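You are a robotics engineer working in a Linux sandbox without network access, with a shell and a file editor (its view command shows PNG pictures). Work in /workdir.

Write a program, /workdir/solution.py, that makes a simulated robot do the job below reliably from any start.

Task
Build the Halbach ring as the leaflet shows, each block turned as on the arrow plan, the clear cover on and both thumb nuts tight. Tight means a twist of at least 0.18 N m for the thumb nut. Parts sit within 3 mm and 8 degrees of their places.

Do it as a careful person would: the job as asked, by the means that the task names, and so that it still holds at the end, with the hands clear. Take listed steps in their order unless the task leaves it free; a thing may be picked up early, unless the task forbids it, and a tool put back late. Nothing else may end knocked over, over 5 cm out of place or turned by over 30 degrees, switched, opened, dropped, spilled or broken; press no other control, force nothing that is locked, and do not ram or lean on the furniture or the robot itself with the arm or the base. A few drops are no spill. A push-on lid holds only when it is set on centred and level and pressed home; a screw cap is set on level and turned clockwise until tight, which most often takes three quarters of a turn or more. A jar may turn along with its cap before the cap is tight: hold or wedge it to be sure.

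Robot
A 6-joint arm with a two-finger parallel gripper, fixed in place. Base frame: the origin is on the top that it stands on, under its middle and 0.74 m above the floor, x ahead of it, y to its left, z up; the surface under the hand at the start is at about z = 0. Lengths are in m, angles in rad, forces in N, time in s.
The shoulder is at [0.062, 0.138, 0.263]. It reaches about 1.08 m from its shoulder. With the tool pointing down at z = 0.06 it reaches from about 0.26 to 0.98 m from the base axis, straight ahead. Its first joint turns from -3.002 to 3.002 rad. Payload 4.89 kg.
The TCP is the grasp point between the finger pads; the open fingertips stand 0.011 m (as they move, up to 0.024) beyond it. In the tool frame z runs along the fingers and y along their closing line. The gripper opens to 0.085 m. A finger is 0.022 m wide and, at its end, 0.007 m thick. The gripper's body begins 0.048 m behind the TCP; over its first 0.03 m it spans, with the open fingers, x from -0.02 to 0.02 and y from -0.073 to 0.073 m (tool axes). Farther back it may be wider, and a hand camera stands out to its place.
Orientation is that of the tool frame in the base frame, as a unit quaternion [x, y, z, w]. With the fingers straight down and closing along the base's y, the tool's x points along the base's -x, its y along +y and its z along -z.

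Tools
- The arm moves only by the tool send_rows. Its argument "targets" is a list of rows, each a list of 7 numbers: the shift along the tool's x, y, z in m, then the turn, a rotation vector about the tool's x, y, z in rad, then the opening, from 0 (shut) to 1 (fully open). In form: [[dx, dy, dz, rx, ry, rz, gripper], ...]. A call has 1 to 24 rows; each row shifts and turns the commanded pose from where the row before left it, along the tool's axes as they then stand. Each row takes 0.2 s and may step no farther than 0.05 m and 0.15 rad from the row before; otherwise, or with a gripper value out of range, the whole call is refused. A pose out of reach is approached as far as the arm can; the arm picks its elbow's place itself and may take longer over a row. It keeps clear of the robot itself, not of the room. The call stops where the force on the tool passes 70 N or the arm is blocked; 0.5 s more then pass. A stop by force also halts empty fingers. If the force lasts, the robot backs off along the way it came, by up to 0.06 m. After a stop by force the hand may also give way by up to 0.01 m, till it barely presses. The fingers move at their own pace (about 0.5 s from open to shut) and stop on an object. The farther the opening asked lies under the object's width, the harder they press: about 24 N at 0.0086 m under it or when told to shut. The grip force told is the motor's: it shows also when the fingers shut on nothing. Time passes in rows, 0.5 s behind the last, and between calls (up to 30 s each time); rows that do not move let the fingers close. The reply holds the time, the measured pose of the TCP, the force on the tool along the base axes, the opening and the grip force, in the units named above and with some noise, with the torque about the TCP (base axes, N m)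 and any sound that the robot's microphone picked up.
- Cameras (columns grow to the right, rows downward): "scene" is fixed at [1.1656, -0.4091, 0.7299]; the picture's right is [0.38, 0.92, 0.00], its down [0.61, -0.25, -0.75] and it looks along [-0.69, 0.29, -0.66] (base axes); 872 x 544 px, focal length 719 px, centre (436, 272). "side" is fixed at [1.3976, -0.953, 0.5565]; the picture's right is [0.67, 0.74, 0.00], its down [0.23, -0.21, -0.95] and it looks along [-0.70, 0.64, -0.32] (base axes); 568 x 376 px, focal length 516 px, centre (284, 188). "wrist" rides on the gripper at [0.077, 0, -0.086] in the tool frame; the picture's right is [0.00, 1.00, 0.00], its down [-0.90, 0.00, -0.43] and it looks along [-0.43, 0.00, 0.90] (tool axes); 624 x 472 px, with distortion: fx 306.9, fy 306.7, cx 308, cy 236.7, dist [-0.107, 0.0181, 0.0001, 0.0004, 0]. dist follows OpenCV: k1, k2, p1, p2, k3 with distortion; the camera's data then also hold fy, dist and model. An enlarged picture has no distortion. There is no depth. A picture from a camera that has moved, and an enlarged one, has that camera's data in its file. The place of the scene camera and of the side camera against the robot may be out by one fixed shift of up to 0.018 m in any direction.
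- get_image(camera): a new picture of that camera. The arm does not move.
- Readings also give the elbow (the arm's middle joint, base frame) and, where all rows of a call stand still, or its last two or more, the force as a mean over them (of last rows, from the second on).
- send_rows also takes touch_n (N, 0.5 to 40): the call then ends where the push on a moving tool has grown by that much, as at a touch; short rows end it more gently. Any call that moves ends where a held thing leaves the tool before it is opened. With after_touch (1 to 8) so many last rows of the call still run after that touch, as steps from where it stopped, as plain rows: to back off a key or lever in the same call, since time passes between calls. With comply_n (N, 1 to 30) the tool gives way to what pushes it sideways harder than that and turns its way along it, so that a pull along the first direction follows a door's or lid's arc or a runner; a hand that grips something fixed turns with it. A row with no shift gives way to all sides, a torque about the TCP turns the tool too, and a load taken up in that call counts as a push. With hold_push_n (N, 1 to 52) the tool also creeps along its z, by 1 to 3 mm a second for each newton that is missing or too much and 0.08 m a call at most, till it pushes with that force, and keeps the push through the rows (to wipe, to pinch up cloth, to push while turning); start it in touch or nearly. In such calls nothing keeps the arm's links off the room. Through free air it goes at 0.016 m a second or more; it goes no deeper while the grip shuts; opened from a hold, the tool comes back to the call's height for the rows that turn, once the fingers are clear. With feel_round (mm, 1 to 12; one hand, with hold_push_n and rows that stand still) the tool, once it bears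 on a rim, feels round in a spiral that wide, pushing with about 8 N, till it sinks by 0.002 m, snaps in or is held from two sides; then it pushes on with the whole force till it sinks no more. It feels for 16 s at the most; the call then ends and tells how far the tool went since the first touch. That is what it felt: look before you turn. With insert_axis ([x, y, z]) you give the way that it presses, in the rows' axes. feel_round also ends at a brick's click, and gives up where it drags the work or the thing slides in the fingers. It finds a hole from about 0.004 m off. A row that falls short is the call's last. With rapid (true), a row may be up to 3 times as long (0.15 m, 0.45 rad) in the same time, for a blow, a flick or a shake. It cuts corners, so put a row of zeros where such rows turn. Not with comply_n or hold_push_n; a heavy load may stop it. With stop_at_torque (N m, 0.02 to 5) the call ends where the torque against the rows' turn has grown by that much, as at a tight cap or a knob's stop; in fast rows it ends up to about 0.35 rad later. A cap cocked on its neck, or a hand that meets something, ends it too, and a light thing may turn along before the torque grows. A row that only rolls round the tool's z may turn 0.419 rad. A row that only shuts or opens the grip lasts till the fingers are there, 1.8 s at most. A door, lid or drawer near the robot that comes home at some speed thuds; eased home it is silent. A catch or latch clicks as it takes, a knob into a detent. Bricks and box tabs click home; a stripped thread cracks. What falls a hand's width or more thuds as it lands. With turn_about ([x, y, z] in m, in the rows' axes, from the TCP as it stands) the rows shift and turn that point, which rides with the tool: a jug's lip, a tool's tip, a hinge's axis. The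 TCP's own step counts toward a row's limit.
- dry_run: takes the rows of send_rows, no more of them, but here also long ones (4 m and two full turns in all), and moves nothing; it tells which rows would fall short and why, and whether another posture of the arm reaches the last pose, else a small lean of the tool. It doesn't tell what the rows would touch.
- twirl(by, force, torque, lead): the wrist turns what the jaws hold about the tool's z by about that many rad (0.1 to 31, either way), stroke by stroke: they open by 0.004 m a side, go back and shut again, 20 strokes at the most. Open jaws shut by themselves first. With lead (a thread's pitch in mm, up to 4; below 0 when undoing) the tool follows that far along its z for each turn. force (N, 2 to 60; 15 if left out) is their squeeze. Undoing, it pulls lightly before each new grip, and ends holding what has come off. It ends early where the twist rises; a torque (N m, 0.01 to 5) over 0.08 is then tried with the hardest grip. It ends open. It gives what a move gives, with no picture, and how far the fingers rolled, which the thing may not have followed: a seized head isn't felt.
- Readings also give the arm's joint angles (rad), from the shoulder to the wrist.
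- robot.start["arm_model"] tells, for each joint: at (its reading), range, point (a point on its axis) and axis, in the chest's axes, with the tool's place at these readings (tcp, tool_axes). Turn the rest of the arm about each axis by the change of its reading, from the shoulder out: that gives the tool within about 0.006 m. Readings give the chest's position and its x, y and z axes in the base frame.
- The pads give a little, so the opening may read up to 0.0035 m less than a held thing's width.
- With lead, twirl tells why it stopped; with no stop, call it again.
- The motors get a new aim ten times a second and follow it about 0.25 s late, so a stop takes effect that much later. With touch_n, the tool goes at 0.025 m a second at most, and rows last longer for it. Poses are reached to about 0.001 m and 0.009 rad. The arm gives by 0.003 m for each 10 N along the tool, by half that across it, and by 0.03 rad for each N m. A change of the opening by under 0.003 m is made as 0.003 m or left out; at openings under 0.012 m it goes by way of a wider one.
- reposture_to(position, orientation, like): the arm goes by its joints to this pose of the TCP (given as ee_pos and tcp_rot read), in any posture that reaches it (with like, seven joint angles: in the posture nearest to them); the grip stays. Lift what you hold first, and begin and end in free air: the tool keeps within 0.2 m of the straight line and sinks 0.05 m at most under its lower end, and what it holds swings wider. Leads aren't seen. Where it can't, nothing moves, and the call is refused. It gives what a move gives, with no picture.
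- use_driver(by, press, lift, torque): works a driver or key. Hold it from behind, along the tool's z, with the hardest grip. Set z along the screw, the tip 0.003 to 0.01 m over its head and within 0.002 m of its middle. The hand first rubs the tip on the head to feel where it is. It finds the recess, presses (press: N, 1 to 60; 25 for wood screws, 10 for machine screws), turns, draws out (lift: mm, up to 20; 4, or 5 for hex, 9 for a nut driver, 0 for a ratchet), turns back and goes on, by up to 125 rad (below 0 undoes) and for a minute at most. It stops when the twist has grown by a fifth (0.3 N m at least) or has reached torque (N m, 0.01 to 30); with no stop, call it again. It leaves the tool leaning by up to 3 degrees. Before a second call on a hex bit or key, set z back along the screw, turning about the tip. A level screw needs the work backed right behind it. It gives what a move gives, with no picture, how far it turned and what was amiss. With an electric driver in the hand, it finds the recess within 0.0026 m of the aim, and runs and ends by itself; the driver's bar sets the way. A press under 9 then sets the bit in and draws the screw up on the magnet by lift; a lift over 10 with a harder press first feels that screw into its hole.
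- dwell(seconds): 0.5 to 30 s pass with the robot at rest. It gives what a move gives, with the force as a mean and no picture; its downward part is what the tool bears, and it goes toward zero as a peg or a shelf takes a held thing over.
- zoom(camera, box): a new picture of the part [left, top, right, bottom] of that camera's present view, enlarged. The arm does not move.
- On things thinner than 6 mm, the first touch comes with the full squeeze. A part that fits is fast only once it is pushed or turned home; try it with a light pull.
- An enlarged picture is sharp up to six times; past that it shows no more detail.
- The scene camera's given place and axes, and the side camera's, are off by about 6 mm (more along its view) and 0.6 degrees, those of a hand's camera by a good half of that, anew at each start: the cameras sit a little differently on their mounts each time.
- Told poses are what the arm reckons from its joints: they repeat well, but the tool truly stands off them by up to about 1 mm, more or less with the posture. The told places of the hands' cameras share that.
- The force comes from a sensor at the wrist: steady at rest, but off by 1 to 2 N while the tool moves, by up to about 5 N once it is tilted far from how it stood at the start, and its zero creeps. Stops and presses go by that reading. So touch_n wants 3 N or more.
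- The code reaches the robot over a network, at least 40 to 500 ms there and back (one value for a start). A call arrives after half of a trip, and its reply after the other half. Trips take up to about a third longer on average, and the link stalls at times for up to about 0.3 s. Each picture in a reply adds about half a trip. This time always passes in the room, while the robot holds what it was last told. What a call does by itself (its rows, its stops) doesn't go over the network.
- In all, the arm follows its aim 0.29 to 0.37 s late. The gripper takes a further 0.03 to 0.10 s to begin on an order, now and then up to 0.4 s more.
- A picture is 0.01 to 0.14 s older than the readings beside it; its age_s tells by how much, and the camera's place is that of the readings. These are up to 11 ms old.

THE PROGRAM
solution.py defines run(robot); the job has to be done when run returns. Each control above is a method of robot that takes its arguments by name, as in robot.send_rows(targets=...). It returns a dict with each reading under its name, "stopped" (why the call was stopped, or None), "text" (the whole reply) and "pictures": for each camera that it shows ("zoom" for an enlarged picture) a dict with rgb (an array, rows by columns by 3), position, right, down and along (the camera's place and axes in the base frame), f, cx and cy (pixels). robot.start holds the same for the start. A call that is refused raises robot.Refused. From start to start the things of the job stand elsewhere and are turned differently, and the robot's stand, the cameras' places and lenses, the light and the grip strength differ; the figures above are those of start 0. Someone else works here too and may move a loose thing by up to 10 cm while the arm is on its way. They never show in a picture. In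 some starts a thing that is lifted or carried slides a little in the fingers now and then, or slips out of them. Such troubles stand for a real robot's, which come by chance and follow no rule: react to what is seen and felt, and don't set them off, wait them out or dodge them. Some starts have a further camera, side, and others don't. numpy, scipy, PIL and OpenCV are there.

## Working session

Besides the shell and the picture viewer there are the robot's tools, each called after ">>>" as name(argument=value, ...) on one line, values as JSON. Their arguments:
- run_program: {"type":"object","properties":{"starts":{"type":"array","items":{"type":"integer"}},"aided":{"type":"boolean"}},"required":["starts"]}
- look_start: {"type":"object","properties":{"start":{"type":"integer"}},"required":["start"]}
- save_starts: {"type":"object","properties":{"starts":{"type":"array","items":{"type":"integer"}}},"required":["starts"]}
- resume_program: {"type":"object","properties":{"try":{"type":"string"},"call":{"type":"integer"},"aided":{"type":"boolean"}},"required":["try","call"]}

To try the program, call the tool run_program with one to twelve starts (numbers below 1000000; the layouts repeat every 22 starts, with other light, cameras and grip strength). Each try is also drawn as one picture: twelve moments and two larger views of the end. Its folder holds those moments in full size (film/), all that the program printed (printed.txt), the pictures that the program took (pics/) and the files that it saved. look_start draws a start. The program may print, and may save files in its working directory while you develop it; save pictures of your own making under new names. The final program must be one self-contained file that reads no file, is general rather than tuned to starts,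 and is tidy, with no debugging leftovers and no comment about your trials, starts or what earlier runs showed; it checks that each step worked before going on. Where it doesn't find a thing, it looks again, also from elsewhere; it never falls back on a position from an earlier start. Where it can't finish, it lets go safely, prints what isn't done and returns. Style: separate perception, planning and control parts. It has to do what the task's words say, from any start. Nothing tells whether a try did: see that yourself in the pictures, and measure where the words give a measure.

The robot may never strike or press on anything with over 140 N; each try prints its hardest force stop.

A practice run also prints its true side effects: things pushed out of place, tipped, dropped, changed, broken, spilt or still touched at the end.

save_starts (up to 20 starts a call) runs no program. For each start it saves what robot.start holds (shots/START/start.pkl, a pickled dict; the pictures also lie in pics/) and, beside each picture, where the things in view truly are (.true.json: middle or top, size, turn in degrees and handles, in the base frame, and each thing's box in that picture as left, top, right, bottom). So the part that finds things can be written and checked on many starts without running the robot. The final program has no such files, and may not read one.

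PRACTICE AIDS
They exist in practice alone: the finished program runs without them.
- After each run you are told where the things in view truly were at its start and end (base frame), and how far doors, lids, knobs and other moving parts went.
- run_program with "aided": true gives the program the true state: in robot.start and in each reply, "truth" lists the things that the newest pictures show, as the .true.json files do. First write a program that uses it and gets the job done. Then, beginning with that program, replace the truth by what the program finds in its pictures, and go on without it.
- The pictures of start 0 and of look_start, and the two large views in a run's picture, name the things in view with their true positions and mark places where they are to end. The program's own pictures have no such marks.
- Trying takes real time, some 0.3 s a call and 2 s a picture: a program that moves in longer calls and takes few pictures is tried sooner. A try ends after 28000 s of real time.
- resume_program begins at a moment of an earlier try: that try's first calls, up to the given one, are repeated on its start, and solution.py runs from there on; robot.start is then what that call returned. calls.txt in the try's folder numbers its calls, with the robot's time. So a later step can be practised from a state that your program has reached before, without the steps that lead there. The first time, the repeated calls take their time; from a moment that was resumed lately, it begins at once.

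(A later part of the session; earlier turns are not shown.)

```bash
cd /workdir; wc -l src/*.py dev/*; cat src/a_head.py
```

```text
    245 src/a_head.py
    702 src/b_see.py
    439 src/c_plan.py
    773 src/d_control.py
      0 dev/__pycache__
      5 dev/build.sh
     49 dev/geo0.py
      3 dev/lg.sh
     51 dev/lib0.py
     14 dev/lib1.py
   2159 dev/sol.py
    105 dev/tail.py
     12 dev/truth.py
     30 dev/x_drop.py
   4587 total
"""Builds the Halbach ring: eight arrow blocks, the clear cover and two thumb nuts.

The file has four parts: measures and geometry, perception, planning and control.
Poses are 4 x 4 matrices in the robot's base frame; lengths are in metres.
"""
import itertools
from dataclasses import dataclass
from functools import cached_property

import cv2
import numpy as np
from scipy.optimize import least_squares
from scipy.spatial import Delaunay
from scipy.spatial.transform import Rotation

# ======================================================================================
# Measures and geometry
# ======================================================================================

PART_COUNTS = {"block": 8, "cover": 1, "nut": 2}
TIGHT_TORQUE = 0.18

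# The ring base. Its frame lies on the table under the ring, with y away from the stripe.
PLATE_MIDDLE, PLATE_HALF, PLATE_TOP = (0.0, -0.010), (0.112, 0.098), 0.014
STRIPE_MIDDLE, STRIPE_HALF = (0.0, -0.0953), (0.100, 0.0095)
RING_RADIUS, RING_BORE, RING_TOP = 0.080, 0.016, 0.030
POCKET_ANGLES = np.arange(8) * np.pi / 4
POCKETS = 0.056 * np.c_[np.cos(POCKET_ANGLES), np.sin(POCKET_ANGLES)]
POCKET_HALF = 0.0105
POSTS = np.array([[-0.094, 0.0], [0.094, 0.0]])
POST_RADIUS, POST_TOP, STUD_TOP = 0.008, 0.046, 0.058

# A block's and a nut's frame lie in their middle; a block's arrow points along its x, a nut's collar is below.
BLOCK_HALF = np.array([0.010, 0.010, 0.016])
ARROW = np.array([[8, 0], [0, 6.6], [0, 2.7], [-8, 2.7], [-8, -2.7], [0, -2.7], [0, -6.6]]) / 1000
NUT_RADIUS, NUT_KNURL, NUT_BORE, NUT_HALF = 0.013, 0.0002, 0.0036, 0.008
COLLAR_RADIUS, COLLAR_BORE, COLLAR_TOP = 0.0095, 0.004, -0.004
THREAD_PITCH, NUT_TRAVEL = 0.001, 0.005

# The cover's frame lies in the middle of its underside, with its holes on x.
COVER_RADIUS, COVER_EAR, COVER_HOLE, COVER_THICK = 0.075, 0.014, 0.004, 0.005
HUB_RADIUS, HUB_BORE, HUB_TOP = 0.022, 0.015, 0.028

# A board's frame lies in the middle of its foot, with x to the reader's right.
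BOARD_SLOPE, BOARD_LENGTH = np.radians(60), 0.303
PLAN_HALF, LEAFLET_HALF = 0.150, 0.210
PLAN_DISC, PLAN_DISC_RADIUS, PLAN_SQUARE_RADIUS = (0.0, 0.152), 0.116, 0.0845
PLAN_STRIPE_MIDDLE, PLAN_STRIPE_HALF = (0.0, 0.019), (0.1325, 0.0125)

X, Y, Z = np.eye(3)
DOWN = np.diag([1.0, -1.0, -1.0, 1.0])


def rigid(shift=(0, 0, 0), turn=(0, 0, 0)):
    """Pose or stack of poses from shifts and rotation vectors."""
    shift, turn = np.broadcast_arrays(np.asarray(shift, float), np.asarray(turn, float))
    out = np.zeros(shift.shape[:-1] + (4, 4))
    out[..., :3, :3] = Rotation.from_rotvec(turn.reshape(-1, 3).copy()).as_matrix().reshape(*shift.shape, 3)
    out[..., :3, 3] = shift
    out[..., 3, 3] = 1
    return out


def level(x=0.0, y=0.0, z=0.0, yaw=0.0):
    """Pose or stack of poses that are turned about the vertical only."""
    x, y, z, yaw = np.broadcast_arrays(x, y, z, yaw)
    return rigid(np.stack([x, y, z], -1), yaw[..., None] * Z)


def frame(x_axis, y_axis, z_axis, origin):
    out = np.eye(4)
    out[:3] = np.column_stack([x_axis, y_axis, z_axis, origin])
    return out


def inverse(pose):
    return np.linalg.inv(pose)


def carry(pose, points):
    """Takes points from the frame of a pose, or of each pose in a stack, to the outer frame."""
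    return points @ np.swapaxes(pose[..., :3, :3], -1, -2) + pose[..., None, :3, 3]


def nudged(pose, change, axes=np.eye(3)):
    """Shifts and turns a pose about its own origin; the changes are given along the axes."""
    change = np.asarray(change, float)
    out = rigid(turn=change[..., 3:] @ axes.T) @ pose
    out[..., :3, 3] = pose[:3, 3] + change[..., :3] @ axes.T
    return out


def raised(pose, height):
    return level(z=height) @ pose


def yaw_of(pose):
    return np.arctan2(pose[1, 0], pose[0, 0])


def tilt_of(pose):
    """Angle between a pose's z axis and the vertical, up or down."""
    return np.arccos(np.clip(abs(pose[..., 2, 2]), 0, 1))


def turn_of(pose):
    return Rotation.from_matrix(pose[:3, :3]).as_rotvec()


def apart(first, second):
    """Distance and angle between two poses."""
    step = inverse(first) @ second
    return np.linalg.norm(step[:3, 3]), np.linalg.norm(turn_of(step))


def across(first, second):
    """Horizontal distance between two poses."""
    return np.linalg.norm(first[..., :2, 3] - second[..., :2, 3], axis=-1)


def wrapped(angle):
    return (angle + np.pi) % (2 * np.pi) - np.pi


def unit(vectors):
    return vectors / np.maximum(np.linalg.norm(vectors, axis=-1, keepdims=True), 1e-12)


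def grid(*axes):
    return np.array(list(itertools.product(*axes)), float)


def circle(middle, radius, z=0.0, count=32):
    angles = (np.arange(count) + 0.5) * 2 * np.pi / count
    return np.c_[middle[0] + radius * np.cos(angles), middle[1] + radius * np.sin(angles), np.full(count, z)]


def rectangle(middle, half, z=0.0):
    corners = np.array([[-1, -1], [1, -1], [1, 1], [-1, 1]]) * half + middle
    return np.c_[corners, np.full(4, z)]


def patch(middle, half, z=0.0, counts=(8, 8)):
    """Points spread evenly over a rectangle."""
    spans = [m + h * ((2 * np.arange(n) + 1) / n - 1) for m, h, n in zip(middle, half, counts)]
    return grid(*spans, [z])


def cover_outline(count=48):
    """Points round the cover's underside and the outward direction at each."""
    side = np.arccos((COVER_RADIUS - COVER_EAR) / POSTS[1, 0])
    ear = np.linspace(-side, side, 12)
    belly = np.linspace(side, np.pi - side, 24)
    half = np.r_[POSTS[1] + COVER_EAR * np.c_[np.cos(ear), np.sin(ear)], COVER_RADIUS * np.c_[np.cos(belly), np.sin(belly)]]
    loop = np.r_[half, -half, half[:1]]
    run = np.r_[0, np.cumsum(np.linalg.norm(np.diff(loop, axis=0), axis=1))]
    at = np.arange(count) * run[-1] / count
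    points = np.c_[np.interp(at, run, loop[:, 0]), np.interp(at, run, loop[:, 1]), np.zeros(count)]
    return points, np.cross(unit(np.roll(points, -1, 0) - np.roll(points, 1, 0)), Z)


HULLS = {
    "block": grid(*[(-half, 0, half) for half in BLOCK_HALF]),
    "nut": np.concatenate([circle((0, 0), radius, z, 8) for radius, z in (
        (NUT_RADIUS, NUT_HALF), (NUT_RADIUS, COLLAR_TOP), (COLLAR_RADIUS, -NUT_HALF))]),
    "cover": np.concatenate([cover_outline(32)[0] * share for share in (1, 0.7, 0.35)])}


def board_face(board):
    """Frame on a board's printed face: x across, y up the slope, z out of the paper."""
    return board @ rigid(turn=BOARD_SLOPE * X)


def base_height(base, points):
    """Height of the table, the plate or the ring under each point."""
    local = (points - base[:3, 3]) @ base[:3, :2]
    on_plate = (abs(local - PLATE_MIDDLE) < PLATE_HALF).all(-1)
    return np.where(np.linalg.norm(local, axis=-1) < RING_RADIUS, RING_TOP, on_plate * PLATE_TOP)


def footprint(part, points):
    """Whether points lie over or under a part that stands upright."""
    local = (points - part.pose[:3, 3]) @ part.pose[:3, :2]
    if part.kind == "block":
        return (abs(local) < BLOCK_HALF[:2]).all(-1)
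    if part.kind == "nut":
        return np.linalg.norm(local, axis=-1) < NUT_RADIUS
    sides = circle((0, 0), 1, count=24)[:, :2]
    return (local @ sides.T < np.maximum(COVER_RADIUS, abs(sides @ POSTS[1]) + COVER_EAR)).all(-1)


@dataclass(eq=False)
class Part:
    """A block, nut or cover that was seen; `range` is how far away the camera was."""
    kind: str
    pose: np.ndarray
    range: float = 0.0


class Bench:
    """The map of the bench: the base, the boards, the loose parts and the parts built in."""

    def __init__(self):
        self.base = None
        self.boards = {}
        self.arrows = None
        self.loose = []
        self.done = set()
        self.threaded = None
        self.cover_lifted = False

    def board_list(self):
        return [(pose, {"plan": PLAN_HALF, "leaflet": LEAFLET_HALF}[name]) for name, pose in self.boards.items()]

    def seat(self, kind, index=0):
        """Where a part is to end."""
        if kind == "block":
            return self.base @ level(*POCKETS[index], PLATE_TOP + BLOCK_HALF[2], self.arrows[index])
        if kind == "nut":
            return self.base @ level(*POSTS[index], POST_TOP + COVER_THICK + NUT_HALF)
        return self.base @ level(z=POST_TOP)

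    def built(self):
        return [Part(kind, self.seat(kind, index)) for kind, index in sorted(self.done)]

    def missing(self, kind):
        return [index for index in range(PART_COUNTS[kind]) if (kind, index) not in self.done]

    def next_kind(self):
        return next((kind for kind in PART_COUNTS if self.missing(kind)), None)

    def ground(self, points):
        """Height of the highest thing under each point on which a loose part may lie."""
        heights = base_height(self.base, points)
        for part in self.built():
            if part.kind != "nut":
                top = POST_TOP + COVER_THICK * (part.kind == "cover")
                heights = np.maximum(heights, top * footprint(part, points))
        for post in carry(self.base, np.c_[POSTS, (0, 0)]):
            heights = np.maximum(heights, STUD_TOP * (np.linalg.norm((points - post)[..., :2], axis=-1) < POST_RADIUS))
        return heights

    def on_base(self, part):
        return base_height(self.base, carry(part.pose, HULLS[part.kind])).max() > 0
wc: dev/__pycache__: Is a directory
```

```bash
cd /workdir; cat src/c_plan.py
```

```text
# ======================================================================================
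# Planning
# ======================================================================================

# The arm: where its first axis stands, its link lengths, and how far its last joint may roll.
ARM_AXIS, SHOULDER_HEIGHT = np.array([0.06, 0.0]), 0.263
UPPER_ARM, FOREARM, WRIST_SIDE, WRIST_LINK, TOOL_LENGTH = 0.425, 0.392, 0.134, 0.100, 0.242
ROLL_LIMIT, FULL_GAP = 2.92, 0.085
POLE, POLE_RADIUS = np.array([-0.085, -0.175]), 0.03
STANDOFF, CARRY_HEIGHT, CRUISE_HEIGHT, SURVEY_HEIGHT = 0.075, 0.045, 0.105, 0.31

# A nut is not carried over the cover's open hub, from where it could not be fetched back.
HUB_KEEP_OUT = 0.045


@dataclass
class Handling:
    """How a kind of part is taken and fitted."""
    width: float        # between the pads
    top: float          # over the part's own origin
    depth: float        # of the fingertips under the top
    play: float         # by which the open fingers are wider
    yaws: np.ndarray    # of the grips that suit it
    hover: float        # over the seat, while both are measured
    entry: float        # over the seat, where it first meets the base
    lean: float         # of the tool at the seat, at most


HANDLING = {
    "block": Handling(2 * BLOCK_HALF[0], BLOCK_HALF[2], 0.012, 0.014, np.arange(4) * np.pi / 2, 0.056, 0.016, 0.3),
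    "nut": Handling(2 * NUT_RADIUS, NUT_HALF, 0.0115, 0.014, np.arange(16) * np.pi / 8, 0.03, 0.007, 0.1),
    "cover": Handling(2 * HUB_RADIUS, HUB_TOP, 0.0185, 0.018, np.arange(12) * np.pi / 6, 0.03, 0.012, 0.25)}
RELEASE_PLAY, HOME_TOLERANCE = 0.009, 0.004


def tip_reach(gap):
    """How far the fingertips stand beyond the tool's centre point."""
    return 0.024 - 0.013 * (gap / FULL_GAP) ** 2


def hand_balls(gap):
    """Balls (x, y, z, radius) that enclose the gripper and its camera, in the tool's frame."""
    tip = tip_reach(gap)
    finger = [(x, gap / 2 + 0.0035, tip - back, 0.004) for x in (-0.0075, 0, 0.0075) for back in (0.0035, 0.012, 0.021)]
    finger += [(0, gap / 2 + 0.006, tip - 0.032, 0.012), (0, gap / 2 + 0.014, tip - 0.05, 0.016),
               (0, gap / 4 + 0.032, -0.048, 0.019), (0, 0.05, -0.072, 0.021)]
    body = [(0, 0, z, 0.046) for z in (-0.095, -0.13, -0.165, -0.2)]
    body += [(0.081, 0, -0.098, 0.028), (0.055, 0, -0.115, 0.02), (-0.05, 0, -0.112, 0.032)]
    return np.r_[finger, np.multiply(finger, (1, -1, 1, 1)), body]


@dataclass
class Posture:
    """The arm for each of a stack of tool poses; `ease` is how far it keeps from its own body and its limits."""
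    ease: np.ndarray
    roll: np.ndarray
    balls: np.ndarray


def posture(tools):
    along = tools[..., :3, 2]
    wrist = tools[..., :3, 3] - TOOL_LENGTH * along
    flat = wrist[..., :2] - ARM_AXIS
    swing = np.arctan2(flat[..., 1], flat[..., 0]) - np.arcsin(np.minimum(WRIST_SIDE / np.linalg.norm(flat, axis=-1), 1))
    out = np.stack([np.cos(swing), np.sin(swing), np.zeros_like(swing)], -1)
    left = np.cross(Z, out)
    link = unit(np.cross(along, left))
    corner = wrist - WRIST_LINK * link
    fore_end = corner - WRIST_SIDE * left
    shoulder = np.r_[ARM_AXIS, SHOULDER_HEIGHT]
    radius, height = ((fore_end - shoulder) * out).sum(-1), fore_end[..., 2] - SHOULDER_HEIGHT
    stretch = np.hypot(radius, height)
    rise = np.arctan2(height, radius) + np.arccos(np.clip(
        (UPPER_ARM ** 2 + stretch ** 2 - FOREARM ** 2) / (2 * UPPER_ARM * stretch), -1, 1))
    elbow = shoulder + UPPER_ARM * (np.cos(rise)[..., None] * out + np.sin(rise)[..., None] * Z)
    roll = np.arctan2((np.cross(tools[..., :3, 0], link) * along).sum(-1), -(tools[..., :3, 0] * link).sum(-1))
    limbs = [(wrist, corner, 3, 0.055), (corner + 0.02 * left, fore_end - 0.01 * left, 4, 0.055),
             (fore_end, elbow, 9, 0.052), (elbow, elbow + WRIST_SIDE * left, 3, 0.066),
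             (shoulder + WRIST_SIDE * left, elbow + WRIST_SIDE * left, 7, 0.06)]
    balls = np.stack([np.concatenate([start + share * (end - start), np.full_like(start[..., :1], size)], -1)
                      for start, end, count, size in limbs for share in np.linspace(0, 1, count)], -2)
    from_pole = (np.linalg.norm(balls[..., :2] - POLE, axis=-1) - balls[..., 3]).min(-1) - POLE_RADIUS
    ease = np.min([from_pole, radius - 0.07, stretch - 0.153, 0.81 - stretch], axis=0)
    possible = (abs(swing) < 2.8) & (abs(roll) < ROLL_LIMIT) & (along[..., 2] < -0.45)
    return Posture(np.where(possible, ease, -1.0), roll, balls)


@dataclass
class Prism:
    """An obstacle: a box whose upright edges are rounded, kept at a distance by a margin."""
    pose: np.ndarray
    half: tuple
    rounding: float = 0.0
    margin: float = 0.002

    @property
    def top(self):
        return self.pose[2, 3] + abs(self.pose[2, :3]) @ self.half

    def distance(self, points):
        beyond = abs((points - self.pose[:3, 3]) @ self.pose[:3, :3]) - self.half
        sides = beyond[..., :2] + self.rounding
        side = np.linalg.norm(np.maximum(sides, 0), axis=-1) + np.minimum(sides.max(-1), 0) - self.rounding
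        top = beyond[..., 2]
        return np.hypot(np.maximum(side, 0), np.maximum(top, 0)) + np.minimum(np.maximum(side, top), 0) - self.margin


def cylinder(pose, radius, bottom, top):
    return Prism(pose @ level(z=(bottom + top) / 2), (radius, radius, (top - bottom) / 2), radius)


STAND = [Prism(level(0.015, -0.042, 0.085), (0.135, 0.173, 0.017), margin=0.004),
         cylinder(level(*ARM_AXIS), 0.085, 0, 0.34), cylinder(level(*POLE), POLE_RADIUS + 0.01, 0, 1.2)]


def part_prisms(part):
    if part.kind == "block":
        return [Prism(part.pose, BLOCK_HALF)]
    if part.kind == "nut":
        return [cylinder(part.pose, NUT_RADIUS, -NUT_HALF, NUT_HALF)]
    sheet = part.pose @ level(z=COVER_THICK / 2)
    return [cylinder(part.pose, COVER_RADIUS, 0, COVER_THICK), cylinder(part.pose, HUB_RADIUS, 0, HUB_TOP),
            Prism(sheet, (POSTS[1, 0] + COVER_EAR, 0.045, COVER_THICK / 2), 0.03)]


class World(Bench):
    """The map, with what the planner adds to it: the room that is left, and where it has failed."""

    def __init__(self):
        super().__init__()
        self.known_ground = []
        self.failures = []

    def open_seats(self, kind):
        """The indices and poses of the seats still to be filled, once for each turn that fits."""
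        yaws = {"block": [0.0], "cover": [0.0, np.pi], "nut": np.arange(16) * np.pi / 8}[kind]
        ways = [(index, yaw) for index in self.missing(kind) for yaw in yaws]
        return [index for index, _ in ways], np.array([self.seat(kind, index) @ level(yaw=yaw) for index, yaw in ways])

    def doubt(self, part):
        """How often taking a part has failed at the place where this one was seen."""
        return sum(across(part.pose, pose) < 0.03 for pose in self.failures)

    def has_lead(self, kind):
        return any(part.kind == kind and self.doubt(part) < 2 for part in self.loose)

    def obstacles(self, ignore=None):
        prisms = []
        for board, half in self.board_list():
            prisms += [Prism(board_face(board) @ level(0, BOARD_LENGTH / 2, -0.07), (half, BOARD_LENGTH / 2, 0.07), margin=0.007),
                       Prism(board @ level(0, 0.32, 0.6), (0.45, 0.1, 0.6))]
        if self.base is not None:
            prisms += [Prism(self.base @ level(*PLATE_MIDDLE), (*PLATE_HALF, PLATE_TOP), margin=0.001),
                       Prism(self.base, (RING_RADIUS, RING_RADIUS, RING_TOP), RING_RADIUS, 0.001)]
            if ("cover", 0) not in self.done:
                prisms += [cylinder(self.base @ level(*post), POST_RADIUS, 0, STUD_TOP) for post in POSTS]
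        for part in self.loose + self.built():
            if part is not ignore:
                prisms += part_prisms(part)
        return prisms

    def clearance(self, tools, gap, held=None, ignore=None):
        """The least distance to anything for each tool pose; below zero where the arm cannot be there."""
        arm = posture(tools)
        balls = hand_balls(gap)
        if held is not None:
            balls = np.r_[balls, np.pad(carry(held.pose, HULLS[held.kind]), ((0, 0), (0, 1)))]
        points = carry(tools, balls[:, :3])
        lowest = (points[..., 2] - balls[:, 3]).min(-1)
        arm_lowest = (arm.balls[..., 2] - arm.balls[..., 3]).min(-1)
        least = np.minimum(np.minimum(arm.ease, arm_lowest - 0.01), np.where(lowest < 0.001, lowest - 0.001, 0.05))
        if held is not None and held.kind == "nut":
            least = np.minimum(least, across(tools @ held.pose, self.base) - HUB_KEEP_OUT)
        obstacles = self.obstacles(ignore)
        for prism in STAND + obstacles:
            if prism.distance(tools[..., :3, 3]).min() < 0.3:
                least = np.minimum(least, (prism.distance(points) - balls[:, 3]).min(-1))
        for prism in obstacles:
            if prism.top > arm_lowest.min() - 0.03:
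                least = np.minimum(least, (prism.distance(arm.balls[..., :3]) - arm.balls[..., 3]).min(-1) - 0.01)
        return least

    def free_spots(self, kind, near, roomy):
        """Free places on the table, among those where things have stood; near a point, or roomy and easy to reach."""
        room = 0.125 if kind == "cover" else 0.055
        spots = grid(*[np.arange(-0.6, 0.6, 0.025)] * 2, [0.003]) + (*near[:2], 0)
        reach = np.linalg.norm(spots[:, :2] - ARM_AXIS, axis=1)
        tools = level(*spots.T) @ DOWN
        usable = (reach > 0.34) & (Delaunay(self.known_ground).find_simplex(spots[:, :2]) >= 0)
        usable[usable] = posture(tools[usable] @ level(yaw=-posture(tools[usable]).roll)).ease > 0.04
        spots, reach = spots[usable], reach[usable]
        space = np.min([prism.distance(spots) for prism in self.obstacles()], axis=0)
        cost = np.linalg.norm(spots - near, axis=1) + 6 * np.maximum(room + 0.02 - space, 0)
        cost += roomy * (2 * abs(reach - 0.5) + 3 * np.maximum(0.15 - space, 0))
        return [spots[index, :2] for index in np.argsort(cost) if space[index] > room - 0.012]


def lean_and_yaw(tool):
    """Splits a tool's orientation into a lean (a level rotation vector) and a turn about the vertical."""
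    lean = unit(np.cross(-Z, tool[:3, 2])) * np.arccos(np.clip(-tool[2, 2], -1, 1))
    return lean, yaw_of(rigid(turn=-lean) @ tool)


def sweep(start, goal, extra_turn=0.0, bulge=0.0, step=0.022):
    """Tool poses from one pose to another, on a line or on a bow."""
    (lean, yaw), (end_lean, end_yaw) = lean_and_yaw(start), lean_and_yaw(goal)
    turn = wrapped(end_yaw - yaw) + extra_turn
    shift = goal[:3, 3] - start[:3, 3]
    length = max(np.linalg.norm(shift) + 1.6 * abs(bulge), 0.31 * np.hypot(turn, np.linalg.norm(end_lean - lean)), 1e-6)
    shares = np.linspace(0, 1, int(np.ceil(length / step)) + 1)[1:, None]
    tools = rigid(turn=lean + shares * (end_lean - lean)) @ level(yaw=yaw + shares[:, 0] * turn) @ DOWN
    tools[:, :3, 3] = start[:3, 3] + shares * shift + bulge * np.sin(np.pi * shares) * unit(np.cross(Z, shift))
    return tools


def plan_routes(world, start, goal, gap, held=None):
    """Ways clear of everything to a goal, the shortest first; each is three legs of tool poses."""
    def staged(tool, height, radius, righted):
        flat = tool[:2, 3] - ARM_AXIS
        push = unit(flat) * max(radius - np.linalg.norm(flat), 0)
        return nudged(tool, [*push, max(height - tool[2, 3], 0), *(-righted * lean_and_yaw(tool)[0])])

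    ends = world.clearance(np.array([start, goal]), gap, held)
    lowest = max(min(start[2, 3], goal[2, 3]), CRUISE_HEIGHT)
    heights = [lowest, lowest + 0.025, lowest + 0.06, 0.22, SURVEY_HEIGHT + 0.02]
    if held is not None:
        heights.insert(0, start[2, 3] + CARRY_HEIGHT - carry(start @ held.pose, HULLS[held.kind])[:, 2].min())
    ways = grid(heights, (0, 0.36, 0.45), (0, 0.08, -0.08, 0.17, -0.17), (0, 1))
    best_margin, best, tried = -0.004, [], set()
    for height, radius, bulge, righted in ways[np.argsort(abs(ways - (heights[0], 0, 0, 0)) @ (1, 0.2, 0.6, 0.01))]:
        first, last = staged(start, height, radius, righted), staged(goal, height, radius, righted)
        key = (bulge, *np.round(np.r_[first[:3, 3], last[:3, 3], first[2, 2] / 2, last[2, 2] / 2], 2))
        if key in tried:
            continue
        tried.add(key)
        for extra_turn in (0, 2 * np.pi, -2 * np.pi):
            legs = [sweep(start, first), sweep(first, last, extra_turn, bulge), sweep(last, goal)]
            tools = np.concatenate([[start], *legs])
            if abs(np.diff(posture(tools).roll)).max() > 1:
                continue
            from_ends = np.linalg.norm(tools[:, None, :3, 3] - (start[:3, 3], goal[:3, 3]), axis=-1)
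            needed = np.minimum(0.01, (ends - 0.001 + 0.1 * np.maximum(from_ends - 0.04, 0)).min(1))
            margin = (world.clearance(tools, gap, held) - needed).min()
            if margin >= 0:
                yield legs
            elif margin > best_margin:
                best_margin, best = margin, [legs]
    yield from best


def effort(start, tools):
    """A rough measure of the way from a tool pose to each of several."""
    roll = abs(posture(tools).roll - posture(start).roll)
    return np.maximum(np.linalg.norm(tools[..., :3, 3] - start[:3, 3], axis=-1), 0.3 * roll) + 0.02 * roll


def tightness(clearances):
    """The cost of passing close to things."""
    return 60 * np.maximum(0.015 - clearances, 0)


def plan_look(world, start, point, height, gap):
    """A tool pose at a height from which the hand camera has a point in the free part of its picture."""
    yaw, ahead, aside = grid(np.arange(16) * np.pi / 8, (0.0, 0.25), (0.0, 0.35, -0.35)).T
    drop = height + 0.086 - point[2]
    tools = level(*point[:2], height, yaw) @ level((0.33 + ahead) * drop - 0.077, aside * drop) @ DOWN
    room = world.clearance(tools, gap)
    cost = effort(start, tools) + tightness(room) + 1.5 * (ahead + abs(aside))
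    cost += 0.5 * (posture(tools).ease < 0.04)
    return tools[np.where(room > 0.004, cost, np.inf).argmin()] if room.max() > 0.004 else None


@dataclass
class Grasp:
    """A tool pose round a part; with `rest`, the part is only to be set down anew in that attitude."""
    tool: np.ndarray
    width: float
    gap: float
    rest: np.ndarray = None
    turns_left: int = 0

    @property
    def hover(self):
        return self.tool @ level(z=-STANDOFF)


def approach_room(world, tools, gap, part):
    steps = tools[:, None] @ level(z=-np.array([0, 0.012, 0.025, 0.05, STANDOFF]))
    return world.clearance(steps, gap, ignore=part).min(1)


def rate_seatings(world, kind, grips, ignore=None):
    """For each open seat and each grip: the tool's pose at the seat and the cost of working there."""
    indices, seats = world.open_seats(kind)
    tools = seats[:, None] @ grips
    way = HANDLING[kind]
    room = world.clearance(raised(tools, 0.006), way.width + RELEASE_PLAY, ignore=ignore)
    cost = tightness(room) + np.where(room < 0, np.inf, 0)
    for part in world.loose:
        if part is not ignore and world.on_base(part):
            cost[across(seats, part.pose) < (0.12 if kind == "cover" else 0.028)] = np.inf
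    if kind == "nut":
        to_ring = unit(world.base[:2, 3] - tools[..., :2, 3])
        cost += 0.3 * posture(tools).roll - 0.4 * (tools[..., :2, 0] * to_ring).sum(-1)
    return indices, seats, tools, cost


def choose_seat(world, start, held):
    """The index and pose of the open seat that a held part reaches best, or None."""
    indices, seats, tools, cost = rate_seatings(world, held.kind, inverse(held.pose)[None])
    cost = (cost + 0.5 * effort(start, tools))[:, 0]
    return (indices[cost.argmin()], seats[cost.argmin()]) if np.isfinite(cost.min()) else None


def direct_grasps(world, start, part):
    """Grasps along a part's own axis in which it can go right to a seat, the best first."""
    if part.pose[2, 2] < np.cos(0.7):
        return []
    way = HANDLING[part.kind]
    grips = level(z=way.top - way.depth + tip_reach(way.width), yaw=way.yaws) @ DOWN
    tools = part.pose @ grips
    gap = way.width + way.play
    room = approach_room(world, tools, gap, part)
    _, _, ends, end_cost = rate_seatings(world, part.kind, grips, part)
    onward = 0.1 * abs(posture(ends).roll - posture(tools).roll) + end_cost
    cost = effort(start, tools) + tightness(room) + onward.min(0)
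    if part.kind == "cover":
        cost += 2 * abs(np.cos(way.yaws))
    return [Grasp(tools[index], way.width, gap) for index in np.argsort(cost) if room[index] > 0 and np.isfinite(cost[index])]


def pinches(part):
    """Closing lines across a part: the direction, the width and the points that the pads can bear on."""
    axes = part.pose[:3, :3].T
    if part.kind == "block":
        for index in np.flatnonzero(abs(axes[:, 2]) < 0.5):
            spans = [[0] if axis == index else np.linspace(-0.85, 0.85, 6) * BLOCK_HALF[axis] for axis in range(3)]
            for side in (1, -1):
                yield side * axes[index], 2 * BLOCK_HALF[index], carry(part.pose, grid(*spans))
        return
    way = HANDLING[part.kind]
    line = carry(part.pose, grid([0], [0], way.top - np.linspace(0.0005, way.depth, 12)))
    if tilt_of(part.pose) < 0.35:
        directions = level(yaw=np.arange(12) * np.pi / 6)[:, :3, 0] @ axes
    else:
        directions = np.outer((1, -1), unit(np.cross(axes[2], Z)))
    for direction in directions:
        yield direction, way.width, line


def leaning_grips(part):
    """Tool poses at any lean whose pads cover a good share of a part, with the width and that share."""
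    for closing, width, bearing in pinches(part):
        down = unit(closing * closing[2] - Z)
        upright = frame(np.cross(closing, down), closing, down, bearing.mean(0))
        x, z, lean = grid(np.arange(-3, 4) * 0.004, np.arange(-1, 4) * 0.003, np.arange(-5, 6) * 0.18).T
        tools = upright @ level(x, 0, z) @ rigid(turn=lean[:, None] * Y) @ level(z=-tip_reach(width))
        local = carry(inverse(tools), bearing)
        shares = ((abs(local[..., 0]) < 0.0105) & (local[..., 2] < tip_reach(width) - 0.001)).mean(1)
        shares -= 8 * abs(local[..., 0].mean(1))
        yield tools[shares > 0.3], width, shares[shares > 0.3]


def rest_poses(kind):
    """The attitudes in which a part may be set down, each with the number of turns that it then still needs."""
    if kind == "cover":
        return [(np.eye(4), 0)]
    upright, upside_down, *sides = (poses[0] for poses in SOLIDS[kind].rests)
    if kind == "nut":
        sides = sides[0] @ level(yaw=np.arange(12) * np.pi / 6)
    return [(upright, 0), *[(side, 1) for side in sides], (upside_down, 2)]


def standing(part):
    """The pose of a part if it stands upright on the table."""
    return level(*part.pose[:2, 3], 0, yaw_of(part.pose)) @ rest_poses(part.kind)[0][0]


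def shifting_grasps(world, start, part):
    """Grasps by which a part that lies badly can be set down upright in the open, the best first."""
    options = []
    for tools, width, shares in leaning_grips(part):
        gap = width + 0.012
        balls = hand_balls(width)
        grips = inverse(part.pose) @ tools
        room = approach_room(world, tools, gap, part) if len(tools) else np.zeros(0)
        for rest, turns_left in rest_poses(part.kind):
            ends = rest @ grips
            lowest = (carry(ends, balls[:, :3])[..., 2] - balls[:, 3]).min(1)
            cost = 5 * turns_left + tightness(room) + 0.3 * effort(start, tools) - 2 * shares + 100 * np.maximum(0.004 - lowest, 0)
            cost += 0.5 * (tilt_of(tools) ** 2 + tilt_of(ends) ** 2) + 10 * np.maximum(0.04 - posture(tools).ease, 0)
            usable = np.flatnonzero((room > 0) & (lowest > 0.002) & (ends[:, 2, 2] < -0.55))
            kept = []
            for index in usable[np.argsort(cost[usable])]:
                if all(tools[index, :3, 2] @ tools[other, :3, 2] < 0.999 for other in kept):
                    kept.append(index)
                    options.append((cost[index], Grasp(tools[index], width, gap, rest, turns_left)))
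    return [grasp for _, grasp in sorted(options, key=lambda option: option[0])]


def set_down_poses(world, start, held, rest, gap, roomy):
    """Tool poses that set a held part down in an attitude at free places, the handiest first."""
    for spot in world.free_spots(held.kind, (start @ held.pose)[:3, 3], roomy)[:160:4]:
        tools = level(*spot, 0, np.arange(24) * np.pi / 12) @ rest @ inverse(held.pose)
        room = np.min([approach_room(world, tools, gap, None), world.clearance(raised(tools, STANDOFF), gap, held),
                       world.clearance(raised(tools, 0.003), gap, held)], axis=0)
        usable = np.flatnonzero((room > 0.004) & (posture(tools).ease > 0.04))
        yield from tools[usable[np.argsort((effort(start, tools) + tightness(room))[usable])][::5]]


def plan_set_downs(world, start, held, rests, gap):
    """Tool poses that set a held part down; first those after which the next grasp takes it further."""
    for rest, turns_left in rests:
        if (rest @ inverse(held.pose))[2, 2] > -0.5:
            continue
        poorer = []
        for tool in itertools.islice(set_down_poses(world, start, held, rest, gap, turns_left > 0), 24):
            grasps = (shifting_grasps if turns_left else direct_grasps)(world, tool, Part(held.kind, tool @ held.pose))
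            if any(grasp.turns_left < max(turns_left, 1) for grasp in grasps):
                yield tool
            else:
                poorer.append(tool)
        yield from poorer


def plan_strokes(world, nut, roll):
    """The clear range of the wrist's roll over a nut, nearest to a roll: the tool's pose at its start, and its width."""
    way = HANDLING["nut"]
    grip = nut @ level(z=way.top - way.depth + tip_reach(way.width)) @ DOWN
    rolls = np.arange(-ROLL_LIMIT + 0.1, ROLL_LIMIT - 0.1, 0.1)
    tools = grip @ level(yaw=rolls - posture(grip).roll)
    clear = np.r_[False, world.clearance(tools, way.width + RELEASE_PLAY) > 0, False]
    ranges = np.flatnonzero(np.diff(clear)).reshape(-1, 2) - (0, 1)
    if len(ranges) == 0:
        return None, 0.0
    first, last = min(ranges, key=lambda ends: abs(np.clip(roll, *rolls[ends]) - roll))
    return tools[first], rolls[last] - rolls[first]
```

```bash
cd /workdir; sed -n 1,400p src/d_control.py
```

```text
# ======================================================================================
# Control
# ======================================================================================

FAST_ROLL, SLOW_ROLL = 0.41, 0.06


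class Trouble(Exception):
    """A step did not work; the message tells what was seen or felt."""


class Hand:
    """The arm, the gripper and the hand camera, in terms of poses."""

    def __init__(self, robot):
        self.robot = robot
        self.reading = robot.start
        self.aim = self.pose
        self.opening = min(self.gap, FULL_GAP)
        self.lens = robot.start["pictures"]["wrist"]
        self.told_mount = self.mount = inverse(self.pose) @ told_camera(self.lens)
        self.gains = 1.0
        self.held = None
        self.held_width = 0.0

    @property
    def pose(self):
        return rigid(self.reading["ee_pos"], Rotation.from_quat(self.reading["tcp_rot"]).as_rotvec())

    @property
    def gap(self):
        return self.reading["finger_gap"]

    def rows(self, poses, longest=0.048):
        rows, last = [], self.aim
        for pose in poses:
            step = inverse(last) @ pose
            shift, turn = step[:3, 3], turn_of(step)
            count = int(np.ceil(max(np.linalg.norm(shift) / longest, np.linalg.norm(turn) / 0.148, 0.5)))
            for done in np.arange(count) / count:
                rows.append([*(shift @ rigid(turn=done * turn)[:3, :3] / count), *(turn / count)])
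            last = pose
        return rows

    def send(self, rows, **options):
        """Runs rows and keeps track of the commanded pose; returns why they were stopped, if they were."""
        stopped = None
        for first in range(0, len(rows), 24):
            batch = rows[first:first + 24]
            targets = [[*map(float, row), float(np.clip(self.opening / FULL_GAP, 0, 1))] for row in batch]
            self.reading = self.robot.send_rows(targets=targets, **options)
            stopped = self.reading["stopped"]
            for row in batch:
                self.aim = self.aim @ rigid(row[:3], row[3:])
            pushing = "hold_push_n" in options
            distance, angle = apart(self.aim, self.pose)
            if not stopped and ("out of reach" in self.reading["text"] or not pushing and (distance > 0.012 or angle > 0.07)):
                stopped = "the arm fell short of its aim"
            miss = inverse(self.aim) @ self.pose
            trust = 1.0 if stopped or pushing else 0.2
            self.aim = self.aim @ rigid(trust * miss[:3, 3], trust * turn_of(miss))
            if self.held is not None and ("left the tool" in str(stopped) or self.gap < self.held_width - 0.006):
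                kind, self.held = self.held.kind, None
                raise Trouble(f"the {kind} slipped out of the fingers")
            if stopped:
                break
        return stopped

    def move(self, poses):
        stopped = self.send(self.rows(poses))
        if stopped:
            raise Trouble(f"a move was stopped: {stopped}")

    def move_exactly(self, goal):
        self.move([goal])
        if np.linalg.norm((self.pose - goal)[:2, 3]) > 0.0007:
            self.move([goal @ inverse(self.pose) @ self.aim])

    def creep(self, goal, touch=4.0):
        """Moves slowly towards a pose; returns whether something was touched on the way."""
        return bool(self.send(self.rows([goal], longest=0.004), touch_n=touch))

    def feel(self, radius, push):
        """Feels round for a hole below the held part and presses the part in."""
        self.send([np.zeros(6)] * 5, hold_push_n=push, feel_round=radius, insert_axis=(-self.aim[2, :3]).tolist())

    def roll(self, angle, step, **options):
        """Turns the tool about its own axis; returns whether it was stopped by the torque."""
        count = int(abs(angle) / step) + 1
        stopped = self.send([np.r_[np.zeros(5), angle / count]] * count, **options)
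        if stopped and "torque" not in stopped:
            raise Trouble(f"a turn was stopped: {stopped}")
        return bool(stopped)

    def set_gap(self, gap):
        self.opening = gap
        self.send([np.zeros(6)])

    def squeeze(self, width):
        """Closes hard on something; returns whether the fingers stopped at its width."""
        self.set_gap(width - 0.011)
        return -0.004 < self.gap - width < 0.003

    def reaches(self, poses):
        """Whether the robot's own check lets the tool go through the poses."""
        steps = inverse(np.array([self.aim, *poses[:-1]])) @ poses
        rows = [[*map(float, step[:3, 3]), *map(float, turn_of(step)), min(self.opening / FULL_GAP, 1.0)] for step in steps]
        return "fall short" not in self.robot.dry_run(targets=rows)["text"]

    def balls(self):
        """Balls round the fingers and a small held part, in the base frame."""
        balls = hand_balls(self.gap)
        if self.held is not None and self.held.kind != "cover":
            balls = np.r_[balls, [[*self.held.pose[:3, 3], 0.02]]]
        return np.c_[carry(self.pose, balls[:, :3]), balls[:, 3]]

    def look(self, points=None):
        """A picture from the hand camera: all that it sees, or enlarged round some points."""
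        size = np.array(self.lens["rgb"].shape[1::-1])
        box = np.r_[0, 0, size]
        if points is not None:
            local = carry(inverse(self.pose @ self.mount), points)
            flat = np.clip(local[:, :2] / np.maximum(local[:, 2:], 1e-3), -1.3, 1.3)
            square = (flat ** 2).sum(1, keepdims=True)
            k1, k2 = self.lens.get("dist", (0, 0))[:2]
            pixels = flat * (1 + k1 * square + k2 * square ** 2) * self.lens["f"] + (self.lens["cx"], self.lens["cy"])
            half = size * np.clip((np.ptp(pixels, axis=0) / size).max(), 1 / 6, 1) / 2
            middle = np.clip((pixels.min(0) + pixels.max(0)) / 2, half, size - half)
            box = np.r_[middle - half, middle + half]
        picture = self.robot.zoom(camera="wrist", box=np.rint(box).astype(int).tolist())["pictures"]["zoom"]
        tool = told_camera(picture) @ inverse(self.told_mount)
        tool[:3, 3] = self.reading["ee_pos"]
        return View(picture, tool @ self.mount, self.gains, tool)


def around(pose, radius):
    """Points that frame a ball round a pose."""
    return pose[:3, 3] + radius * np.r_[np.eye(3), -np.eye(3), unit(grid(*[(-1, 1)] * 3))]


class Job:
    """Surveys the bench, then fits and checks one part after the other."""

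    def __init__(self, robot):
        self.robot = robot
        self.hand = Hand(robot)
        self.world = World()

    # ---- Moving about ----

    def route_to(self, goal, gap=None, beyond=()):
        """The rows' poses on a clear way to a goal, with a pause at each corner, or None."""
        hand = self.hand
        for legs in itertools.islice(plan_routes(self.world, hand.aim, goal, max(gap or 0, hand.gap), hand.held), 3):
            poses, last = [], hand.aim
            for leg in legs:
                if max(apart(last, leg[-1])) > 0.001:
                    poses += [*leg[(len(leg) + 1) % 2::2], leg[-1]]
                    last = leg[-1]
            poses = poses[:-1] or [goal]
            if hand.reaches([*poses[::-(len(poses) // 20 + 1)][::-1], *beyond]):
                return poses
        return None

    def try_travel(self, goal, gap=None):
        """Goes to a pose; returns whether there was a clear way."""
        poses = self.route_to(goal, gap)
        if poses is not None:
            self.hand.opening = gap or self.hand.opening
            self.hand.move(poses)
        return poses is not None

    def travel(self, goal, gap=None):
        if not self.try_travel(goal, gap):
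            raise Trouble("there is no clear way for the arm")

    def back_off(self):
        """Draws the open fingers out from among the things: along the tool, or where the arm cannot, upwards."""
        hand = self.hand
        for back, up in ((STANDOFF, 0.0), (0.03, 0.05), (0.0, STANDOFF)):
            poses = [hand.aim @ level(z=-back), raised(hand.aim @ level(z=-back), up)]
            if hand.reaches(poses):
                hand.move(poses if up else poses[:1])
                return

    def look_at(self, point, height, gap=None):
        """Goes where the hand camera sees a point; returns whether there is such a place."""
        tool = plan_look(self.world, self.hand.aim, point, height, gap or self.hand.gap)
        return tool is not None and self.try_travel(tool, gap)

    def sweep_bench(self, middle):
        """Pictures from above of one stretch of the bench after the other, outwards from a point."""
        spots = grid(*[np.arange(-2, 3) * 0.26] * 2, [0]) + (*middle[:2], 0)
        spots = spots[self.within(spots)]
        for spot in sorted(spots, key=lambda spot: np.linalg.norm(spot[:2] - middle[:2])):
            if self.look_at(spot, SURVEY_HEIGHT, FULL_GAP):
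                yield self.hand.look()

    def fixed_views(self):
        for name in self.robot.start["pictures"]:
            if name != "wrist":
                picture = self.robot.get_image(camera=name)["pictures"][name]
                yield View(picture, told_camera(picture))

    def within(self, points):
        """Whether places belong to the part of the bench on which the job is done."""
        near = np.linalg.norm(points[..., :2] - ARM_AXIS, axis=-1) < 1.05
        if self.world.base is not None:
            near &= np.linalg.norm(points[..., :2] - self.world.base[:2, 3], axis=-1) < 0.7
        return near & (np.linalg.norm(points[..., :2] - ARM_AXIS, axis=-1) > 0.11)

    # ---- Survey ----

    def survey(self):
        """Finds the base and the boards, calibrates the hand camera, reads the plan and maps the parts."""
        hand, world = self.hand, self.world
        hand.opening = FULL_GAP
        hand.move([raised(hand.aim, max(SURVEY_HEIGHT - hand.aim[2, 3], 0))])
        self.note_boards(list(self.fixed_views()), find_base_too=True)
        if world.base is None:
            self.search_base()
        for _ in range(3):
            views = self.calibrate_camera()
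            if views:
                break
        else:
            raise Trouble("the hand camera could not be calibrated on the base")
        self.inspect_boards(views)
        world.known_ground = list(carry(world.base, rectangle(PLATE_MIDDLE, PLATE_HALF))[:, :2])
        for view in views:
            self.note_parts(view)
        world.known_ground += [part.pose[:2, 3] for part in world.loose]

    def note_boards(self, views, find_base_too=False):
        """Takes each board from the view that shows it best; returns the boards that no view showed well."""
        world, unsure = self.world, []
        for name, finder in (("plan", find_plan), ("leaflet", find_leaflet)):
            rating, pose = max((finder(view) for view in views), key=lambda found: found[0], default=(0, None))
            if rating > 0.7:
                world.boards[name] = pose
            if rating < 0.8:
                unsure.append(name)
        if find_base_too:
            rating, pose = max((find_base(view, world.board_list()) for view in views), key=lambda found: found[0], default=(0, None))
            world.base = pose if rating > 0.6 else None
        return unsure

    def search_base(self):
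        """Looks for the base from above, first where it was last and then over the whole bench."""
        world = self.world
        for view in self.sweep_bench((self.hand.aim if world.base is None else world.base)[:3, 3]):
            if not world.boards:
                self.note_boards([view])
            rating, pose = find_base(view, world.board_list())
            if rating > 0.45 and fit_edges(view, base_edges([]), pose, ANYHOW, 0.004)[1] > 0.4:
                world.base = pose
                return
        raise Trouble("the ring base was not found")

    def sight_base(self, view):
        """The base's pose in the camera's frame, trusting nothing of the camera's place, or None."""
        rating, pose = find_base(view, self.world.board_list())
        if rating < 0.6:
            return None
        pose, share = fit_edges(view, base_edges(range(8)), pose, (0.01, 0.01, 0.01, 0.015, 0.015, 0.03), 0.005,
                                hidden=view.behind(self.hand.balls()))
        self.world.base = level(*pose[:2, 3], 0, yaw_of(pose))
        return inverse(view.camera) @ pose if share > 0.5 else None

    def calibrate_camera(self):
        """Views the base from all round at two heights; returns the high views, or none if they disagree."""
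        hand, world = self.hand, self.world
        high_rolls = np.array([-2.3, -0.8, 0.8, 2.3]) * (1 if posture(hand.aim).roll < 0 else -1)
        stations = [(SURVEY_HEIGHT, roll) for roll in high_rolls] + [(0.15, roll) for roll in high_rolls[-1] * np.array([0.9, 0, -0.9])]
        sightings, high_views = [], []
        for height, roll in stations:
            if height < SURVEY_HEIGHT and len(high_views) == len(sightings):
                self.note_boards(high_views)
            tool = level(*world.base[:2, 3], height) @ DOWN
            tool = tool @ level(yaw=roll - posture(tool).roll) @ level(-0.02)
            if world.clearance(tool, FULL_GAP) < 0.01 or not self.try_travel(tool):
                continue
            view = hand.look()
            seen = self.sight_base(view)
            if seen is not None:
                sightings.append((view.tool, seen))
                high_views += [view] * (height == SURVEY_HEIGHT)
        if len(sightings) < 4:
            self.search_base()
            return []
        mount, base, misfit = calibrate(sightings, hand.told_mount, world.base)
        if misfit > 0.004:
            return []
        hand.mount, world.base = mount, base
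        views = [View(view.picture, view.tool @ mount) for view in high_views]
        hand.gains = np.median([grey_gains(view, base) for view in views], axis=0)
        return [View(view.picture, view.camera, hand.gains) for view in views]

    def inspect_boards(self, views):
        """Makes sure of both boards, going to look at them if need be, and reads the arrows off the plan."""
        world = self.world

        def read(some_views):
            for view in some_views:
                rating, plan = find_plan(view)
                arrows, plainness = read_plan(view, plan) if rating > 0.7 else (None, 0)
                if plainness > 0.4:
                    world.arrows = arrows
                    return

        unsure = self.note_boards(views)
        read(views)
        for name in ("plan", "leaflet"):
            wanted = name in unsure or name == "plan" and world.arrows is None
            if wanted and name in world.boards and self.look_at(carry(board_face(world.boards[name]), Y[None] * 0.13)[0], SURVEY_HEIGHT):
                view = self.hand.look()
                self.note_boards([view])
                read([view])
        if world.arrows is None:
            read(self.fixed_views())
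        if world.arrows is None or len(world.boards) < 2:
            for view in self.sweep_bench(world.base[:3, 3]):
                self.note_boards([view])
                read([view])
                if world.arrows is not None and len(world.boards) == 2:
                    break
        if world.arrows is None:
            raise Trouble("the arrow plan could not be read")

    # ---- Keeping the map up to date ----

    def note_parts(self, view, near=None, radius=0.15):
        """Adds the loose parts that a view shows, all or those near a pose, and drops those that are gone."""
        world = self.world

        def within(points):
            close = True if near is None else np.linalg.norm(points[..., :2] - near[:2, 3], axis=-1) < radius
            return self.within(points) & close

        known = world.built()
        if self.hand.held is not None:
            known.append(Part(self.hand.held.kind, self.hand.pose @ self.hand.held.pose))
        if world.threaded is not None:
            known.append(Part("nut", raised(world.seat("nut", world.threaded), NUT_TRAVEL / 2)))
        found = [part for kind in SOLIDS if world.missing(kind) for part in find_solids(view, kind, world, known, within)]
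        if all(part.kind != "cover" for part in known) and (near is None or world.next_kind() == "cover"):
            found += filter(None, [find_cover(view, world, within)])
        for part in list(world.loose):
            spot = part.pose[:3, 3]
            bare = view.read(view.pale, around(part.pose, 0.004)).min() > 0.7 and not behind_board(view, world.board_list(), spot)
            if part.kind != "cover" and bare and within(spot):
                world.loose.remove(part)
        for part in found:
            built_in = any(old.kind == part.kind and apart(old.pose, part.pose)[0] < 0.016 for old in known)
            if built_in or world.on_base(part) and part.kind != world.next_kind():
                continue
            if part.range > 0.33 and not world.on_base(part):
                part.pose = standing(part)
            same = [old for old in world.loose
                    if old.kind == part.kind and across(old.pose, part.pose) < (0.14 if part.kind == "cover" else 0.02)]
            if all(old.range > part.range or across(old.pose, part.pose) > 0.012 or world.doubt(old) for old in same):
                world.loose = [old for old in world.loose if old not in same] + [part]

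    def track_base(self, view):
        """Measures the base in a view; returns whether it showed where it was expected."""
        world = self.world
        blocks = [[*(part.pose[:3, 3] + 0.008 * Z), 0.014] for part in world.built() if part.kind != "cover"]
        hidden = view.behind([*self.hand.balls(), *np.reshape(blocks, (-1, 4))])
        pose, share = fit_edges(view, base_edges(world.missing("block")), world.base,
                                (0.002, 0.002, 0.0002, 0.001, 0.001, 0.015), 0.003, hidden=hidden)
        if share > 0.5:
            world.base = level(*pose[:2, 3], 0, yaw_of(pose))
        return share > 0.5

    def locate_base(self):
        """A view of the whole base, in which its place was measured anew."""
        world = self.world
        for height in (0.17, 0.24, SURVEY_HEIGHT, None):
            if height is None:
                self.search_base()
            if not self.look_at(world.base[:3, 3] + RING_TOP * Z, height or 0.2):
                continue
            view = self.hand.look()
            if self.track_base(view):
                return view
            rating, pose = find_base(view, world.board_list())
            if rating > 0.45:
                world.base = pose
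                if self.track_base(view):
                    return view
        raise Trouble("the ring base could not be measured")

    def search_parts(self, kind):
        """Looks for a loose part with the fixed cameras, and failing that all over the bench."""
        for view in itertools.chain(self.fixed_views(), self.sweep_bench(self.world.base[:3, 3])):
            if view.tool is None:
                rating, seen = find_base(view, self.world.board_list())
                if rating < 0.6 or across(seen, self.world.base) > 0.08:
                    continue
                view = View(view.picture, self.world.base @ inverse(seen) @ view.camera, grey_gains(view, seen))
```

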